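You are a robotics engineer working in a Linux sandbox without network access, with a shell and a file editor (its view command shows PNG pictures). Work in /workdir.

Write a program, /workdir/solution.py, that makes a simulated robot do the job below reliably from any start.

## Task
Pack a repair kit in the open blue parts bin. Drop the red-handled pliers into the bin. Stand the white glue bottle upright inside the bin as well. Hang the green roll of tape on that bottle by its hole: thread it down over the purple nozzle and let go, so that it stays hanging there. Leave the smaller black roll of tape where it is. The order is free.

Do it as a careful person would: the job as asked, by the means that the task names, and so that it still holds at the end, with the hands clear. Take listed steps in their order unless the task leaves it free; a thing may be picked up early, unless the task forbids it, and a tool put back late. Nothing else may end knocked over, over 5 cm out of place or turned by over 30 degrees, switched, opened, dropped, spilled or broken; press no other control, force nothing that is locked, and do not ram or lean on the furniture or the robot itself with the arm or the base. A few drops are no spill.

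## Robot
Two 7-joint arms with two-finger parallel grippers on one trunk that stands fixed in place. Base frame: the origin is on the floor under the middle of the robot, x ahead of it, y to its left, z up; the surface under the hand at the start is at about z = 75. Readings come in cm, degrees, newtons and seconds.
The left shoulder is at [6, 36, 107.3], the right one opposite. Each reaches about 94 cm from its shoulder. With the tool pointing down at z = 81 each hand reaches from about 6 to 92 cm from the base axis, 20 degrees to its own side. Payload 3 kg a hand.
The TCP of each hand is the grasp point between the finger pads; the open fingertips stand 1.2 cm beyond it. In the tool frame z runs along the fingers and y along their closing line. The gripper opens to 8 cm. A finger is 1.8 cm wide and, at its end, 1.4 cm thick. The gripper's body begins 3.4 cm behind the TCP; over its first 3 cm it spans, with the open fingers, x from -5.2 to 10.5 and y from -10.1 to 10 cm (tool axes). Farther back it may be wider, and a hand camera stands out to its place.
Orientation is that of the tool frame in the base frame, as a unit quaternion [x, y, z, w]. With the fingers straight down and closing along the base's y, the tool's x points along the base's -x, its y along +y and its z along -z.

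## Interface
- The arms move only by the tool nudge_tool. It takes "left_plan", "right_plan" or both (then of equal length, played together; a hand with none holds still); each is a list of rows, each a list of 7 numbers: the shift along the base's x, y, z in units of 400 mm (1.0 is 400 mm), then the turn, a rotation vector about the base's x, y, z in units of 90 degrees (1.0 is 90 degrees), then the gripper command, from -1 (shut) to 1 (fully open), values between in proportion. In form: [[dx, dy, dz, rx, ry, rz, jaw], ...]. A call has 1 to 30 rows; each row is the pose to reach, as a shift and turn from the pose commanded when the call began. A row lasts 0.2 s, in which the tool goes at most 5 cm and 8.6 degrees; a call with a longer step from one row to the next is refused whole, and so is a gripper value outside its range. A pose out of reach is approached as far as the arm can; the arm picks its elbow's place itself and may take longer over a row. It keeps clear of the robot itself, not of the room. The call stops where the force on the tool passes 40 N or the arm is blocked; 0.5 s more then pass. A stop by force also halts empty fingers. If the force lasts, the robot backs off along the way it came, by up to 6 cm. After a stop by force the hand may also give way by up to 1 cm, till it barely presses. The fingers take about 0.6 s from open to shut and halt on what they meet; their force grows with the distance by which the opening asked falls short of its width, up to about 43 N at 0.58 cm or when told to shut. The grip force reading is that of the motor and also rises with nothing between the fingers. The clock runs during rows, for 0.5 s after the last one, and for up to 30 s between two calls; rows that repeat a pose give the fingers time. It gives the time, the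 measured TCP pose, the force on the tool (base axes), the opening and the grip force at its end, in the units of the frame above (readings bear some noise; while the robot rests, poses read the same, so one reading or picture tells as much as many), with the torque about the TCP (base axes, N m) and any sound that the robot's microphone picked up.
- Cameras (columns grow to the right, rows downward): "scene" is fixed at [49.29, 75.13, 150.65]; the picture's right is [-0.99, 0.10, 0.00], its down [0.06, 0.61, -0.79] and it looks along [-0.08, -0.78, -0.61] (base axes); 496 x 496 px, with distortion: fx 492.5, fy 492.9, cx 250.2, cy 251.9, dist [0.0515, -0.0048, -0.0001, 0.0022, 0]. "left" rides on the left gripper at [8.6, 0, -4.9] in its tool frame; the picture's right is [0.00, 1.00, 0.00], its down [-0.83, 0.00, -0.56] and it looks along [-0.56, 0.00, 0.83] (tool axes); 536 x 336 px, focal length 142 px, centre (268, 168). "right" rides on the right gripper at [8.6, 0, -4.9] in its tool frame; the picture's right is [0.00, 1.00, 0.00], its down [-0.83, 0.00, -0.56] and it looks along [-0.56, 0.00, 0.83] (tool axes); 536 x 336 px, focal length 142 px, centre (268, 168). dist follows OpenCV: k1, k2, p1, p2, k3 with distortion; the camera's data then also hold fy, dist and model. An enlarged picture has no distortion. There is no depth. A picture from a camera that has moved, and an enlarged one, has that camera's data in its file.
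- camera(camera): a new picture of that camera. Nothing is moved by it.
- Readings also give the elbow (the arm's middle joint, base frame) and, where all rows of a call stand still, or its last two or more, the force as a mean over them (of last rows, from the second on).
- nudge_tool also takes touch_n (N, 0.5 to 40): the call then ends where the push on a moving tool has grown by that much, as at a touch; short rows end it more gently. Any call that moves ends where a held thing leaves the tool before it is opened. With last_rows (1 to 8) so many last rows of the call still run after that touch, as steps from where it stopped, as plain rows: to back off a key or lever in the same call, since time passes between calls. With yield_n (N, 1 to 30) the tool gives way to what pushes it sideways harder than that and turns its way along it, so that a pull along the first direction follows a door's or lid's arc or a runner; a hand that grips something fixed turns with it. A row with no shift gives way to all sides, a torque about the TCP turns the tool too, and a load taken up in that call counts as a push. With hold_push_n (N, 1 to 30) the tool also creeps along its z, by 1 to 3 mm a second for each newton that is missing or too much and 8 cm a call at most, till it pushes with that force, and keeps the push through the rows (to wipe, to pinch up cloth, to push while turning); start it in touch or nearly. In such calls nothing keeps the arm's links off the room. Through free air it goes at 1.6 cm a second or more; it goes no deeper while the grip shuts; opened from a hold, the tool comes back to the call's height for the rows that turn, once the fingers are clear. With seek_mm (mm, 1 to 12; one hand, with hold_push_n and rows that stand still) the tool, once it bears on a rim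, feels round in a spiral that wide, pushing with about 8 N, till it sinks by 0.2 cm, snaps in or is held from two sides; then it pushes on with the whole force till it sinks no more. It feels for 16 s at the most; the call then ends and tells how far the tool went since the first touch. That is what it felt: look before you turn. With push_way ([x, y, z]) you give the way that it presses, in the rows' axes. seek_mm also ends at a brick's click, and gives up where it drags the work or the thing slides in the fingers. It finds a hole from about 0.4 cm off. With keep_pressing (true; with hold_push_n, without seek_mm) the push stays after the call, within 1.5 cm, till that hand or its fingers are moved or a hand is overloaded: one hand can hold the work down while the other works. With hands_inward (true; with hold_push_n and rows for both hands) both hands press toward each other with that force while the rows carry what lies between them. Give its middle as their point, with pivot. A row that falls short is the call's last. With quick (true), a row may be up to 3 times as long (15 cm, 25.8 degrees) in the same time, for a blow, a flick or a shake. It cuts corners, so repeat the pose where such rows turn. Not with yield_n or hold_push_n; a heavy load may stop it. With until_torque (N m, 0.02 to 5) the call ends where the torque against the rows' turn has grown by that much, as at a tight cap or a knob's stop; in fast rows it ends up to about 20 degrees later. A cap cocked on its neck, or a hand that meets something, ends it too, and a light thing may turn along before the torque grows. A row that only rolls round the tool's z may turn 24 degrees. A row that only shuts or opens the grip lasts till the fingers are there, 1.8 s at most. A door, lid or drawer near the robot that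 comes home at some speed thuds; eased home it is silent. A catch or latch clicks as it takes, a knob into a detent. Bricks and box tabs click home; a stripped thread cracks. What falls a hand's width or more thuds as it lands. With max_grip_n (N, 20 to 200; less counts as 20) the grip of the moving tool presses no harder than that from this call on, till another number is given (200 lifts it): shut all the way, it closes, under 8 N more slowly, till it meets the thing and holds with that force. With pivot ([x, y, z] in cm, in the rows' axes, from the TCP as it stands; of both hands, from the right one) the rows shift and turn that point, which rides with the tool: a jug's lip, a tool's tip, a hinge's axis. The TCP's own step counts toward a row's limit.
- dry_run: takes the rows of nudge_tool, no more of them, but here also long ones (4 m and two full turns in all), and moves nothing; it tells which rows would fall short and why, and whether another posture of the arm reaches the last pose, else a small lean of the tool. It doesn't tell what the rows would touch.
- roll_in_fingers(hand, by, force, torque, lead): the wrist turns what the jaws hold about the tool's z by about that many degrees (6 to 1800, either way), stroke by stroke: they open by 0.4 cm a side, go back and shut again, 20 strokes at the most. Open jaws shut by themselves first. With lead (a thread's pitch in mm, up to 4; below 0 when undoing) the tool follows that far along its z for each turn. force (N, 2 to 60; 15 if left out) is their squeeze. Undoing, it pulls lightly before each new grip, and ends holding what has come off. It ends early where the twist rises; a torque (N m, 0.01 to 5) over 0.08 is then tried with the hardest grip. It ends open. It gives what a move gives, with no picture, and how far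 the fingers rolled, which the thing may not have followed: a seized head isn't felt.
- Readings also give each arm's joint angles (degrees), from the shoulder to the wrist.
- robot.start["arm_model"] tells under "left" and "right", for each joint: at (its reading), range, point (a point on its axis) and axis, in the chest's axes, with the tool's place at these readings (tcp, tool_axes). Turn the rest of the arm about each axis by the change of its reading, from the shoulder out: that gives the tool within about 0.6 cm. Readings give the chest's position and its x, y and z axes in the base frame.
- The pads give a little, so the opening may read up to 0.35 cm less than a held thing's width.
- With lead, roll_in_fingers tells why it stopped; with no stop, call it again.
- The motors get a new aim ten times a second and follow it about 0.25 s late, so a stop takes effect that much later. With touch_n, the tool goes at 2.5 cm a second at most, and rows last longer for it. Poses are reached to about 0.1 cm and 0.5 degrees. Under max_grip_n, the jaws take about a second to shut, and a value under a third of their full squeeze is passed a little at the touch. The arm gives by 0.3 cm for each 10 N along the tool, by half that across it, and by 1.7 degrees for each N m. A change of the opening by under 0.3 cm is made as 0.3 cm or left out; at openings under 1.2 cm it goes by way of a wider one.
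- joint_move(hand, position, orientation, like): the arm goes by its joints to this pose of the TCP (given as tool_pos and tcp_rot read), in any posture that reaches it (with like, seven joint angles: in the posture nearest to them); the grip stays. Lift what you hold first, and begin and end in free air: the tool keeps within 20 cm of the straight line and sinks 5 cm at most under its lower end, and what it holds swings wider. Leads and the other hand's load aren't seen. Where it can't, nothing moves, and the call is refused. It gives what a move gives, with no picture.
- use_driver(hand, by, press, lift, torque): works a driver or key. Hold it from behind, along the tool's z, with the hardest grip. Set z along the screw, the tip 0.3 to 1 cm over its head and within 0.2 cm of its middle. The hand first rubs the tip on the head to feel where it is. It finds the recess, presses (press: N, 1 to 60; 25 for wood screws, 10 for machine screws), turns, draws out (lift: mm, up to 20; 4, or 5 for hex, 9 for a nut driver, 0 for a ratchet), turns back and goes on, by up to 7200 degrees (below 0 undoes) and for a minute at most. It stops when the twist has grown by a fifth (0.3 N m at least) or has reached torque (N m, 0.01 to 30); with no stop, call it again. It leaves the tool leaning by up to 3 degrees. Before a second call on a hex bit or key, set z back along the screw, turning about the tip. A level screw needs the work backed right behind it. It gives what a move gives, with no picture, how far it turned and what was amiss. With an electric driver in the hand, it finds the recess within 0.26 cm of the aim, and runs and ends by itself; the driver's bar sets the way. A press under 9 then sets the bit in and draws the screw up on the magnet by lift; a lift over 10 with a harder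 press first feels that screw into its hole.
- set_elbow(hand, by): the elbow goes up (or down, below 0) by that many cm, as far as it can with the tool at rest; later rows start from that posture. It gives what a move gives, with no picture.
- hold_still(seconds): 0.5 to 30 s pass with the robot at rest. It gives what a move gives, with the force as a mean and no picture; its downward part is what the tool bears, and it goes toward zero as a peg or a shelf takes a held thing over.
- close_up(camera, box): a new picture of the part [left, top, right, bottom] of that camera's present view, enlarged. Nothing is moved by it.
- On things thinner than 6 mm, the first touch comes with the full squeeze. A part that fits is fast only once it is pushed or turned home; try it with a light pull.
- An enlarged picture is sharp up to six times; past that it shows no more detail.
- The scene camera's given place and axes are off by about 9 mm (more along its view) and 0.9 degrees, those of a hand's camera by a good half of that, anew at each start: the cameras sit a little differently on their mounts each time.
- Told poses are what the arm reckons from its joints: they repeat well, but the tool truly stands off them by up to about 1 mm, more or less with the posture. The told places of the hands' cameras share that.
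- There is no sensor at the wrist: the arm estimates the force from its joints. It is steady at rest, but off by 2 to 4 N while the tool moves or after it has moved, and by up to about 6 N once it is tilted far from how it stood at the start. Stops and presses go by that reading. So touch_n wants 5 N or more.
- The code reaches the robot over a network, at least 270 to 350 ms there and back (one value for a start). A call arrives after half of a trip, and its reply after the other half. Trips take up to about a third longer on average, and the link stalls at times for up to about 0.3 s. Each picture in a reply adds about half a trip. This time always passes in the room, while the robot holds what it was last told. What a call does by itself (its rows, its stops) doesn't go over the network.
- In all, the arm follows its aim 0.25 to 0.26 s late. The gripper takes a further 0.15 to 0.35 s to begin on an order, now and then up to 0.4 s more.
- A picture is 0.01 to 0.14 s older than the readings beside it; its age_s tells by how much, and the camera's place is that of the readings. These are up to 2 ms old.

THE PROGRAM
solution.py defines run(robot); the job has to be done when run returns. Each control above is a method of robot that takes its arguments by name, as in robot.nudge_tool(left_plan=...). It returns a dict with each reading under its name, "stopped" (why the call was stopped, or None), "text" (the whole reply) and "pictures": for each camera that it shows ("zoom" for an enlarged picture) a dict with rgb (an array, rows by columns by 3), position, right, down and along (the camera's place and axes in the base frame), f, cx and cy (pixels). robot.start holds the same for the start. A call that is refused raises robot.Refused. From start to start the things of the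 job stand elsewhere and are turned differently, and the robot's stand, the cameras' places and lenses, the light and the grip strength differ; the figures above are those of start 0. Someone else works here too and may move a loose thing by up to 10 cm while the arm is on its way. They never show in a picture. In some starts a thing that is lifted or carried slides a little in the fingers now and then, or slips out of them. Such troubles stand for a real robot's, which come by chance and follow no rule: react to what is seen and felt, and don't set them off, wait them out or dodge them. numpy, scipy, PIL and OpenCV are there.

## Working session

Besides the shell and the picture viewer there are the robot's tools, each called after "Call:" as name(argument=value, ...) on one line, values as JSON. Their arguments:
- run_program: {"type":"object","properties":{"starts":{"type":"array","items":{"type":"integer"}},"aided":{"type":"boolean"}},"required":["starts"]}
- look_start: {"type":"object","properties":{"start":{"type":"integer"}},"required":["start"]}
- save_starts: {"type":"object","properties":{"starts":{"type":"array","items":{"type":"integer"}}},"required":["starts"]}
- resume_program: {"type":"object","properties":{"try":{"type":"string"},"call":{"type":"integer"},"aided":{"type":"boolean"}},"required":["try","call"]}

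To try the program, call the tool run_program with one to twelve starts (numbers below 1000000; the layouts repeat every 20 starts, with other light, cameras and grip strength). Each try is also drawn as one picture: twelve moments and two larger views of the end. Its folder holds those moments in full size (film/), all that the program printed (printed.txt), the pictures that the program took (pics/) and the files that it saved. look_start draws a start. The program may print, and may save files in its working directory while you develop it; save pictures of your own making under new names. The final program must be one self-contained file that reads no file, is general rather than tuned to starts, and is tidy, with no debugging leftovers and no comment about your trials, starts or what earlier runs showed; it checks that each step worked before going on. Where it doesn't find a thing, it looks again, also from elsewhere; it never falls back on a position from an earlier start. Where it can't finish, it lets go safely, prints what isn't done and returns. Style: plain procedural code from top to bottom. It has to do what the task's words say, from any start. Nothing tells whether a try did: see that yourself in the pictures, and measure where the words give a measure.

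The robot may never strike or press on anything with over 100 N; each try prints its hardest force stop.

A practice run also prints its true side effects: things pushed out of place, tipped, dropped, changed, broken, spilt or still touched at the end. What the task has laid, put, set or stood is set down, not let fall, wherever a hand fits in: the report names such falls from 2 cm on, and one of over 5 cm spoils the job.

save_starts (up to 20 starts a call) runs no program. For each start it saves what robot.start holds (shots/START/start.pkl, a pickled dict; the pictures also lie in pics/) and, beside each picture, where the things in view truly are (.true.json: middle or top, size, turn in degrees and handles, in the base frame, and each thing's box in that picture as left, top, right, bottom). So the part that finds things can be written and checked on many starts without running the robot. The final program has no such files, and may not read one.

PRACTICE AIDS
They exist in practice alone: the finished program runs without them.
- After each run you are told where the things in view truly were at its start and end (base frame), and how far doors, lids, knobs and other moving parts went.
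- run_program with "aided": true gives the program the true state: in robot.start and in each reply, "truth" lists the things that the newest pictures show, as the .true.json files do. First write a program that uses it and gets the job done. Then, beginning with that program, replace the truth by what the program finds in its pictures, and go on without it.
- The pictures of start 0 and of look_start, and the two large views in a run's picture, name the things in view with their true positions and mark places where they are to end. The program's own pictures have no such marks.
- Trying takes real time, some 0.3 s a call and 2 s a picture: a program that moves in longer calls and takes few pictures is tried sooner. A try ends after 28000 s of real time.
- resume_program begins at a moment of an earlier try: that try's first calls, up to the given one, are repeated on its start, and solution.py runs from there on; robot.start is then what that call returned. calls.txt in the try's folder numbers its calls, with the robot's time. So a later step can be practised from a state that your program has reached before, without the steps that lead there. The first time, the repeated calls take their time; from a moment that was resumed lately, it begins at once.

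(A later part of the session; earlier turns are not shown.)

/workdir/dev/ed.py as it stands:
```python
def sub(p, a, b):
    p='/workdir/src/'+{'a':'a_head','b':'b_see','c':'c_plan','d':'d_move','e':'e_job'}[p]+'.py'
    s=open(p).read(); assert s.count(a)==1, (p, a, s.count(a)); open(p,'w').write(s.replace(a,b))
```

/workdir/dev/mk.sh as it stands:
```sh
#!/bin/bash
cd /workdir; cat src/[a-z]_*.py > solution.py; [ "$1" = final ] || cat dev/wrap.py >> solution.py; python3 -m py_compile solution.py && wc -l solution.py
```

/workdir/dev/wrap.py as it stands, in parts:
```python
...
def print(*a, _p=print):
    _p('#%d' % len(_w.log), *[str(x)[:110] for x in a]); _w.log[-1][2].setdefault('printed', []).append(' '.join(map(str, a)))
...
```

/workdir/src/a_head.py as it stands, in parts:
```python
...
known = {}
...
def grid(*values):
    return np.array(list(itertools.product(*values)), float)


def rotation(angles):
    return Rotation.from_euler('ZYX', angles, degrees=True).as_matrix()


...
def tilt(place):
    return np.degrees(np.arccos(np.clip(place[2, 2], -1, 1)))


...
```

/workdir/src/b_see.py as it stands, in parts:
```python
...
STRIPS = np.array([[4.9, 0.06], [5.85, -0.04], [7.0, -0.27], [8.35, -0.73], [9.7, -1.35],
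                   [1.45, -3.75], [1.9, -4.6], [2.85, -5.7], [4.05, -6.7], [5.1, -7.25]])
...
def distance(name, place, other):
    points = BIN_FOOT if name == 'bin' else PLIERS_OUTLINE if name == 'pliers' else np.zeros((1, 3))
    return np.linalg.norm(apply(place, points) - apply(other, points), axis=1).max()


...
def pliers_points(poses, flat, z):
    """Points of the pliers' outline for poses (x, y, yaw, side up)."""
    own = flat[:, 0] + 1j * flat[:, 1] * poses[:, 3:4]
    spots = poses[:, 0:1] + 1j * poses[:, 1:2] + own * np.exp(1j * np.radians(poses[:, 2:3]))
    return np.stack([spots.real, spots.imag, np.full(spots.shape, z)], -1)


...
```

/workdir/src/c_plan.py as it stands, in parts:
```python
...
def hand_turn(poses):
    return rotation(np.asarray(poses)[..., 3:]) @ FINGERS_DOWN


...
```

```bash
cd /workdir; cat src/e_job.py
```

```text
# ---------------------------------------------------------------- taking things and putting them down

def come_near(robot, name, plan):
    """Plan a route to a thing and look at it again on the way; plan anew if it has moved.

    An empty hand stops just above its goal, one with a load a little short of it, where the load does not hide
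    the bottle's cap. Gives the route, corrected by the last look.
    """
    unmoved = False
    for _ in range(4):
        before = known[name]
        high, near, goal = first_reachable(robot, plan())
        if holding():
            bearing = wrap(heading(hand_pose() - near) - near[3])
            bearing = np.clip(bearing, -85, 85) if name == 'bottle' else bearing
            travel(robot, near + np.r_[9 * along_yaw(near[3] + bearing), 0, 0, 0, 0])
        else:
            travel(robot, high)
            known['way back'] = near, high
            go(robot, near, 2.5)
        if confirm(robot, name) or unmoved:
            shift = (known[name] @ np.linalg.inv(before) if name in ('pliers', 'bin')
                     else frame(known[name][:3, 3] - before[:3, 3]))
            return [np.r_[apply(shift, pose[:3]), pose[3] + heading(shift[:3, 0]), pose[4:]]
                    for pose in (high, near, goal)]
        back_off(robot)
        if not locate(robot, name):
            raise Setback('the %s cannot be seen' % name)
        unmoved = distance(name, known[name], before) < 0.6
    raise Setback('the %s does not stay in place' % name)


def bottle_yaw():
    """Which way the standing bottle's broad side runs: its body must hide the ground in all pictures."""
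    yaws = np.arange(0, 180, 5)
    body = np.concatenate([circle(1, z, 16) * [3.3, 2.1, 1] for z in range(-12, -4)])
    bodies = np.array([apply(frame(known['bottle'][:3, 3], rotation([yaw, 0, 0])), body) for yaw in yaws])
    shown = sum((sample(picture, picture['wood'] | picture['blue'], bodies).sum(1) for picture in known['views']
                 if match(picture, 'bottle', known['bottle'])[1] > 0.45), np.zeros(len(yaws)))
    return yaws[ndimage.gaussian_filter1d(shown, 2, mode='wrap').argmin()]


def grip_is_sound(name):
    return GRIPS[name][1] < now['right_gripper_width'] < GRIPS[name][2]


def pick_up(robot, name):
    """Find a thing, take it and lift it clear. A fallen bottle is put right first."""
    def plan():
        grips = pliers_grips() if name == 'pliers' else round_grips(name)
        return routes(*grips, obstacles(name), 6 if name == 'bottle' else 4, name)

    known['gap'] = GRIPS[name][0]
    if not locate(robot, name):
        raise Setback('the %s cannot be seen' % name)
    _, near, goal = come_near(robot, name, plan)
    known['failed'].append(goal)
    go(robot, near, 1.5)
    if go(robot, goal, 1, touch=8) and hand_pose()[2] > goal[2] + 0.4:
        raise Setback('the fingers met something beside the %s' % name)
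    set_jaws(robot, 0)
    fallen = name == 'bottle' and tilt(known[name]) > 6
    if not grip_is_sound(name) and not (fallen and now['right_gripper_width'] > 4):
        set_jaws(robot, GRIPS[name][0])
        raise Setback('the fingers did not close on the %s' % name)
    known['failed'].pop()
    if name == 'bottle' and not fallen:
        known[name][:3, :3] = rotation([bottle_yaw(), 0, 0])
    known['carried'], known['held'] = name, np.linalg.inv(hand_frame(hand_pose())) @ known[name]
    known['resting pose'], known['state'][name] = hand_pose(), 'taken'
    if fallen and grip_is_sound(name):
        tip_up_bottle(robot)
    back_off(robot)
    if fallen or not grip_is_sound(name):
        put_aside(robot)


def tip_up_bottle(robot):
    """Raise a fallen bottle about its foot, which stays on the table, till the grip on its cap can bear it."""
    start, axis = hand_pose(), known['bottle'][:3, 2]
    known['resting pose'] = upright_poses([0, 0, TABLE + CAP_HEIGHT], [0])[0]
    hinge = unit(np.cross(axis, [0, 0, 1]))
    foot = known['bottle'][:3, 3] - CAP_HEIGHT * axis + BOTTLE_HALF * np.cross(axis, hinge)
    rises = np.arange(0, max(tilt(known['bottle']) - 25, 1), 5)
    turns = Rotation.from_rotvec(np.outer(rises, hinge), degrees=True).as_matrix()
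    arc = np.c_[foot + turns @ (start[:3] - foot), Rotation.from_matrix(turns @ rotation(start[3:])).as_euler('ZYX', True)]
    arc[:, 3] = start[3] + wrap(arc[:, 3] - start[3])
    free = np.minimum.accumulate(room(arc, 3, obstacles('bottle')) > 0)
    if free.sum() > 2:
        go(robot, arc[free], 1.5)
        known['way back'] = None


def measure_in_hand(robot, name):
    """See how the bottle or the tape lies in the fingers."""
    hand = hand_frame(hand_pose())
    expected = hand @ known['held']
    picture = close_picture(robot, expected[:3, 3], 5)
    guesses = [frame([0, 0, -slide]) @ expected for slide in np.arange(0, 4.1, 0.2)]
    place = max(guesses, key=lambda guess: match(picture, name, guess)[1])
    if name == 'tape':
        refined = fit([picture], name, place, True)
        place = refined if match(picture, name, refined)[1] > 0.88 else place
    if match(picture, name, place)[1] < 0.5:
        raise Setback('the %s is not seen in the fingers' % name)
    known['held'] = np.linalg.inv(hand) @ place


def upright_poses(target, yaws):
    """Hand poses that put the carried thing at a point with its axis upright, turned by these yaws."""
    pose = hand_pose()
    axis = hand_turn(pose) @ known['held'][:3, 2]
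    upright = Rotation.align_vectors([[0, 0, 1]], [axis])[0].as_matrix() @ rotation(pose[3:])
    yaw, pitch, roll = Rotation.from_matrix(upright).as_euler('ZYX', degrees=True)
    poses = np.zeros((len(yaws), 6)) + [0, 0, 0, pose[3] + wrap(yaw - pose[3]), pitch, roll]
    poses[:, 3] += yaws
    poses[:, :3] = target - hand_turn(poses) @ known['held'][:3, 3]
    return poses


def come_over(robot, goal, high):
    """Bring the load to a safe height straight above its goal."""
    travel(robot, goal)
    known['way back'] = np.r_[goal[:2], min(hand_pose()[2], high[2]), goal[3:]], high


def lower_onto(robot, goal):
    """Lower the load gently till it bears on something, or a little past its goal."""
    if not go(robot, goal + [0, 0, 1, 0, 0, 0], 2, touch=8):
        go(robot, goal - [0, 0, 0.7, 0, 0, 0], 0.3, touch=6)


def release(robot, state):
    name = known['carried']
    known[name] = hand_frame(hand_pose()) @ known['held']
    set_jaws(robot, GRIPS[name][0])
    known['carried'], known['state'][name] = None, state
    back_off(robot)


def put_aside(robot):
    """Set what the hand holds down on the nearest part of the table that is bare all round."""
    name, held = known['carried'], known['held']
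    field = obstacles(name)
    bare = sum(sample(picture, picture['wood'], TABLE_CELLS) for picture in known['views']) >= 2
    free = np.minimum(ndimage.distance_transform_edt(bare), field[:, :, 0])
    costs = (tightness((free - 6) / 2) + np.linalg.norm(TABLE_CELLS - hand_pose()[:3], axis=2) / 4).ravel()
    index, turn = grid(np.argsort(costs)[:400], range(-200, 201, 20)).T.astype(int)
    goals = known['resting pose'] + np.outer(turn, [0, 0, 0, 1, 0, 0])
    goals[:, :2] = (TABLE_CELLS.reshape(-1, 3)[index] - hand_turn(goals) @ held[:3, 3])[:, :2]
    under = goals[:, :3, None] + hand_turn(goals) @ load_balls(name, held)[:, :3].T - CELLS[0, 0, 0, :, None]
    space = ndimage.map_coordinates(free, [under[:, 0], under[:, 1]], order=1).min(1) - 3
    costs = costs[index] + tightness(space) + abs(turn) / 100
    high, _, goal = first_reachable(robot, routes(goals, costs, field, 6, name, held))
    come_over(robot, goal, high)
    lower_onto(robot, goal)
    release(robot, 'aside')


def free_hand(robot):
    """After a setback, get the hand empty and clear. As a last resort the load is set down where it is."""
    for _ in range(3):
        try:
            back_off(robot)
            if holding():
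                put_aside(robot)
            return
        except Setback as setback:
            print('Setback: %s' % setback)
    try:
        if holding():
            lower_onto(robot, np.r_[hand_pose()[:2], TABLE + 2, hand_pose()[3:]])
    except Setback as setback:
        print('Setback: %s' % setback)
    set_jaws(robot, 8 if holding() else known['gap'])


# ---------------------------------------------------------------- the three steps

def drop_pliers(robot):
    """Lower the pliers into one end of the bin as far as the hand can go, and let go."""
    def plan():
        yaw, pitch, z, end, side = grid(range(-180, 260, 8), range(-30, 31, 10), [10.6, 11.6, 13, 15], [-1, 1], [-1, 0, 1]).T
        goals = np.c_[0 * z, 0 * z, TABLE + z, yaw, pitch, 0 * z]
        outline = apply(known['held'], PLIERS_OUTLINE) @ hand_turn(goals).transpose(0, 2, 1) @ known['bin'][:3, :3]
        low, high = outline[..., :2].min(1), outline[..., :2].max(1)
        slack = BIN_INSIDE - np.maximum((high - low) / 2, [6.8, 0])
        offset = np.c_[end * (slack[:, 0] - 1.2), 0.8 * side]
        goals[:, :2] = apply(known['bin'], np.c_[offset - (high + low) / 2, 0 * end])[:, :2]
        far = np.linalg.norm(apply(known['bin'], np.c_[offset, 0 * end]) - SHOULDER, axis=1)
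        handles_out = end * (outline[:, -1, 0] - outline[:, 0, 0]) > 0
        costs = (tightness(slack[:, 1] - abs(offset[:, 1])) + 2.5 * z + abs(pitch) / 20
                 + abs(yaw - hand_pose()[3]) / 300 - far / 8 - 1.5 * handles_out)
        return routes(goals, costs, obstacles('pliers'), 9, 'pliers', known['held'])

    high, _, goal = come_near(robot, 'bin', plan)
    come_over(robot, goal, high)
    if go(robot, goal, 1.5, touch=8):
        go(robot, hand_pose() + [0, 0, 0.5, 0, 0, 0])
    release(robot, 'delivered')


def stand_bottle(robot):
    """Set the bottle down on the freest part of the bin's floor."""
    def plan():
        turn, along, across = grid(range(-200, 201, 10), np.arange(-7, 7.1, 0.5), np.arange(-3, 3.1, 0.5)).T
        spots = np.c_[along, across, np.full(len(turn), BIN_FLOOR - TABLE + CAP_HEIGHT)]
        goals = upright_poses(apply(known['bin'], spots), turn)
        ends = 1.3 * along_yaw(heading(hand_turn(goals) @ known['held'][:3, 0] @ known['bin'][:3, :3]))
        space = (BIN_INSIDE - abs(spots[:, :2]) - abs(ends)).min(1) - BOTTLE_HALF
        if len(known['clutter']):
            tree = cKDTree(known['clutter'])
            space = np.min([space] + [tree.query(spots[:, :2] + side * ends)[0] - 2.3 for side in (1, -1)], 0)
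        costs = 3 * tightness(space) + abs(turn) / 150 + np.linalg.norm(goals[:, :3] - SHOULDER, axis=1) / 30
        if space.max() <= 0.1:
            raise Setback('the floor of the bin has no room for the bottle')
        return routes(goals[space > 0.1], costs[space > 0.1], obstacles('bottle'), 14, 'bottle', known['held'])

    high, _, goal = come_near(robot, 'bin', plan)
    spot = apply(hand_frame(goal), known['held'][:3, 3])
    measure_in_hand(robot, 'bottle')
    goal[:3] = spot - hand_turn(goal) @ known['held'][:3, 3]
    come_over(robot, goal, high)
    lower_onto(robot, goal)
    measure_in_hand(robot, 'bottle')
    if apply(hand_frame(hand_pose()), known['held'][:3, 3])[2] > spot[2] + 0.35:
        known['failed'].append(goal)
        raise Setback('the bottle met something above the floor of the bin')
    release(robot, 'delivered')
    known['bottle'][2, 3] = spot[2]


def threaded(yaws):
    """Hand poses with the tape round the cap, as low as the nozzle's tip lets the palm come."""
    poses = upright_poses(known['bottle'][:3, 3] - [0, 0, 0.5], yaws)
    poses[:, 2] = np.maximum(poses[:, 2], known['bottle'][2, 3] + TIP - 3.05)
    return poses


def hang_tape(robot):
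    """Thread the tape down over the nozzle and let go just above the bottle's shoulder."""
    def plan():
        if not bottle_stands():
            raise Setback('the bottle no longer stands in the bin')
        turn = np.arange(-200, 201, 10)
        goals = threaded(turn)
        hides_cap = np.maximum(along_yaw(goals[:, 3]) @ unit((goals[0] - hand_pose())[:2]), 0)
        return routes(goals, abs(turn) / 150 + 3 * hides_cap, obstacles('bottle'), 6, 'tape', known['held'])

    high, _, _ = come_near(robot, 'bottle', plan)
    measure_in_hand(robot, 'tape')
    goal = threaded([0])[0]
    come_over(robot, goal, high)
    go(robot, goal + [0, 0, 2.6, 0, 0, 0], 1, touch=6)
    if go(robot, goal, 0.4, touch=6):
        measure_in_hand(robot, 'tape')
        if apply(hand_frame(hand_pose()), known['held'][:3, 3])[2] > known['bottle'][2, 3] + 0.9:
            raise Setback('the tape caught on the cap')
    release(robot, 'delivered')


# ---------------------------------------------------------------- checking the work

def pliers_in_bin(robot):
    """Note what lies on the bin's floor; tells whether the pliers' red handles are among it."""
    picture = close_picture(robot, known['bin'][:3, 3], 13)
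    floor = grid(np.arange(-10.2, 10.3, 0.2), np.arange(-6.2, 6.3, 0.2), [1])
    spots = apply(known['bin'], floor)
    known['clutter'] = floor[sample(picture, cv2.erode(1 - picture['blue'], np.ones((2, 2))), spots) > 0, :2]
    return sample(picture, picture['red'], spots).sum() * 0.2 ** 2 > 1.0


def bottle_stands():
    return in_bin(known['bottle'][:3, 3]) and tilt(known['bottle']) < 6


def tape_hangs():
    off = apply(np.linalg.inv(known['bottle']), known['tape'][:3, 3])
    return np.linalg.norm(off[:2]) < 1.2 and -2 < off[2] < 2.5


def inspect(robot):
    """Look into the bin; gives the things that are not yet as they should be."""
    known['gap'], known['carried'] = 8, None
    if not locate(robot, 'bin'):
        raise Setback('the bin cannot be seen')
    if pliers_in_bin(robot):
        known['state']['pliers'] = 'in the bin'
    done = {'pliers': known['state'].get('pliers') == 'in the bin',
            'bottle': known['state'].get('bottle') == 'delivered' and locate(robot, 'bottle') and bottle_stands()}
    done['tape'] = done['bottle'] and 'tape' in known['state'] and locate(robot, 'tape') and tape_hangs()
    return [name for name in STEPS if not done[name]]


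# ---------------------------------------------------------------- the job

STEPS = {'pliers': (drop_pliers, 'the pliers are not in the bin'),
         'bottle': (stand_bottle, 'the bottle does not stand in the bin'),
         'tape': (hang_tape, 'the tape does not hang on the bottle')}


def deliver(robot, name):
    """Bring the thing in the hand to its place; while it is still held, a second try is made."""
    try:
        STEPS[name][0](robot)
    except Setback as setback:
        if not holding():
            raise
        print('Setback: %s' % setback)
        back_off(robot)
        STEPS[name][0](robot)


def run(robot):
    now.update(robot.start)
    known.clear()
    known.update({'mount': np.eye(4), 'gap': 8, 'carried': None, 'way back': None,
                  'views': [], 'failed': [], 'clutter': [], 'state': {}})
    known['lens'] = prepare(robot.start['pictures']['right'])
    known['camera in hand'] = np.linalg.inv(hand_frame(hand_pose())) @ known['lens']['told']

    aside = (np.array(LEFT_REST) - now['left_tool_pos']) / 40
    now.update(robot.nudge_tool(left_plan=[[*(aside * k / 20), 0, 0, 0, 1] for k in range(1, 21)]))

    undone, tries = list(STEPS), dict.fromkeys(STEPS, 0)
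    for _ in range(40):
        try:
            if 'bench' not in known:
                survey(robot)
            undone = inspect(robot)
            due = [name for name in undone if tries[name] < 12 and not (name == 'tape' and 'bottle' in undone)]
            if not due:
                break
            tries[due[0]] += 1
            pick_up(robot, due[0])
            if holding():
                deliver(robot, due[0])
        except (Setback, robot.Refused) as setback:
            print('Setback: %s' % setback)
            free_hand(robot)
    for name in undone:
        print('Not done: ' + STEPS[name][1])
```

```bash
cd /workdir; dev/mk.sh final; awk 'length>120{print FILENAME":"FNR": "length": "$0}' src/*.py; python3 -m pyflakes solution.py 2>&1 | head; python3 - <<'E'
import ast,re,collections
s=open('solution.py').read()
t=ast.parse(s)
names=[]
for n in t.body:
    if isinstance(n,(ast.FunctionDef,ast.ClassDef)): names.append(n.name)
    if isinstance(n,ast.Assign):
        for x in ast.walk(n):
            if isinstance(x,ast.Name) and isinstance(x.ctx,ast.Store): names.append(x.id)
for n in names:
    if len(re.findall(r'\b%s\b'%n,s))<2: print('unused',n)
for k in set(re.findall(r"known\['([^']+)'\]",s)):
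    print(k,len(re.findall(r"'%s'"%k,s)),end='; ')
E
cat dev/sum.py; cat dev/wrap.py
```

```text
1125 solution.py
src/b_see.py:236: 122:         places.append((place, -0.1 * (name == 'bottle' and tilt(place) < 1 and distance(name, place, known[name]) < 0.5)))
src/b_see.py:269: 121:     turns = np.concatenate([turns - np.insert(pliers_points(turns, STRIPS[[k]], 0)[:, 0], 3, 0, axis=1) for k in (2, 7)])
src/c_plan.py:180: 125:     index, flip, skew, pitch, roll = grid(range(8), [-360, -180, 0, 180, 360], [0, -14, 14], range(-42, 43, 7), [0, -8, 8]).T
src/c_plan.py:188: 121:     tips = grid([-0.8, 0, 0.8], [-2.5, -1.5, 1.5, 2.5], [1.2]) @ hand_turn(goals).transpose(0, 2, 1) + goals[:, None, :3]
src/e_job.py:88: 123:     arc = np.c_[foot + turns @ (start[:3] - foot), Rotation.from_matrix(turns @ rotation(start[3:])).as_euler('ZYX', True)]
src/e_job.py:185: 125:         yaw, pitch, z, end, side = grid(range(-180, 260, 8), range(-30, 31, 10), [10.6, 11.6, 13, 15], [-1, 1], [-1, 0, 1]).T
python3.13: No module named pyflakes
unused run
camera in hand 3; back 2; bottle 40; state 7; carried 11; bench 3; held 19; gap 8; clutter 4; picture 3; lens 3; bin 31; resting pose 3; failed 5; way back 7; tape 19; mount 5; shows 3; views 7; pliers 19; hides 3; import sys,glob,pickle,numpy as np
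np.set_printoptions(precision=1,suppress=True,linewidth=170)
for run in sorted(glob.glob('/workdir/runs/%s_*'%sys.argv[1]),key=lambda s:int(s.split('start')[1])):
    L=pickle.load(open(run+'/log.pkl','rb')); out=[]
    for i,(n,kw,r) in enumerate(L):
        w=r.get('who',[])
        if 'confirm' in w and 'come_near' in L[i+1][2].get('who',[]): out.append('%d:unconfirmed(%s)'%(i,w[1 if w[0]=='deliver' else 0][:5]))
        if n=='dry_run' and 'right hand would fall short' in r: out.append('%d:short'%i)
        if 'heard' in r.get('text',''): out.append('%d:thud'%i)
        if r.get('stopped') and 'left the tool' in r['stopped']: out.append('%d:SLIP@%s'%(i,np.array(r['right_tool_pos']).round().astype(int)))
        elif r.get('stopped') and 'lower_onto' not in w: out.append('%d:stop(%s)'%(i,'/'.join(x[:5] for x in w[:2])))
        if 'put_aside' in w and n=='dry_run': out.append('%d:aside'%i)
    print(run.split('/')[-1],len(L),' '.join(out))


# ---- development wrapper ----
import pickle as _pickle, sys as _sys
_run = run
class _Log:
    def __init__(self, robot):
        self.r = robot; self.start = robot.start; self.Refused = robot.Refused; self.log = [('start', {}, robot.start)]
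    def __getattr__(self, name):
        def call(**kw):
            f = _sys._getframe(1); who = []
            while f and f.f_code.co_name != 'run': who.append(f.f_code.co_name); f = f.f_back
            r = getattr(self.r, name)(**kw)
            self.log.append((name, kw, dict(r, who=[w for w in who[::-1] if w[0] != '<'], known={k: np.array(known[k]) for k in ('bin', 'bottle', 'tape', 'pliers', 'held', 'mount') if k in known})))
            return r
        return call
def print(*a, _p=print):
    _p('#%d' % len(_w.log), *[str(x)[:110] for x in a]); _w.log[-1][2].setdefault('printed', []).append(' '.join(map(str, a)))
def run(robot):
    global _w
    _w = _Log(robot)
    try:
        _run(_w)
    finally:
        _pickle.dump(_w.log, open('log.pkl', 'wb'))
```

```bash
cd /workdir; python3 - <<'E'
exec(open('dev/ed.py').read())
sub('b',"""        places.append((place, -0.1 * (name == 'bottle' and tilt(place) < 1 and distance(name, place, known[name]) < 0.5)))
""","""        still_standing = name == 'bottle' and tilt(place) < 1 and distance(name, place, known[name]) < 0.5
        places.append((place, -0.1 * still_standing))
""")
sub('b',"""    turns = np.concatenate([turns - np.insert(pliers_points(turns, STRIPS[[k]], 0)[:, 0], 3, 0, axis=1) for k in (2, 7)])
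""","""    turns = np.concatenate([turns - np.insert(pliers_points(turns, STRIPS[[k]], 0)[:, 0], 3, 0, axis=1)
                            for k in (2, 7)])
""")
sub('c',"""grid(range(8), [-360, -180, 0, 180, 360], [0, -14, 14], range(-42, 43, 7), [0, -8, 8]).T
""","""grid(range(8), range(-360, 361, 180), [0, -14, 14],
                                          range(-42, 43, 7), [0, -8, 8]).T
""")
sub('c',"""    tips = grid([-0.8, 0, 0.8], [-2.5, -1.5, 1.5, 2.5], [1.2]) @ hand_turn(goals).transpose(0, 2, 1) + goals[:, None, :3]
""","""    tips = grid([-0.8, 0, 0.8], [-2.5, -1.5, 1.5, 2.5], [1.2])
    tips = goals[:, None, :3] + tips @ hand_turn(goals).transpose(0, 2, 1)
""")
sub('e',"""    arc = np.c_[foot + turns @ (start[:3] - foot), Rotation.from_matrix(turns @ rotation(start[3:])).as_euler('ZYX', True)]
""","""    arc = np.c_[foot + turns @ (start[:3] - foot),
                Rotation.from_matrix(turns @ rotation(start[3:])).as_euler('ZYX', degrees=True)]
""")
sub('e',"""grid(range(-180, 260, 8), range(-30, 31, 10), [10.6, 11.6, 13, 15], [-1, 1], [-1, 0, 1]).T
""","""grid(range(-180, 260, 8), range(-30, 31, 10), [10.6, 11.6, 13, 15],
                                        [-1, 1], [-1, 0, 1]).T
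""")
E
dev/mk.sh; awk 'length>120{print FILENAME":"FNR": "length}' src/*.py
```

```text
1156 solution.py
```

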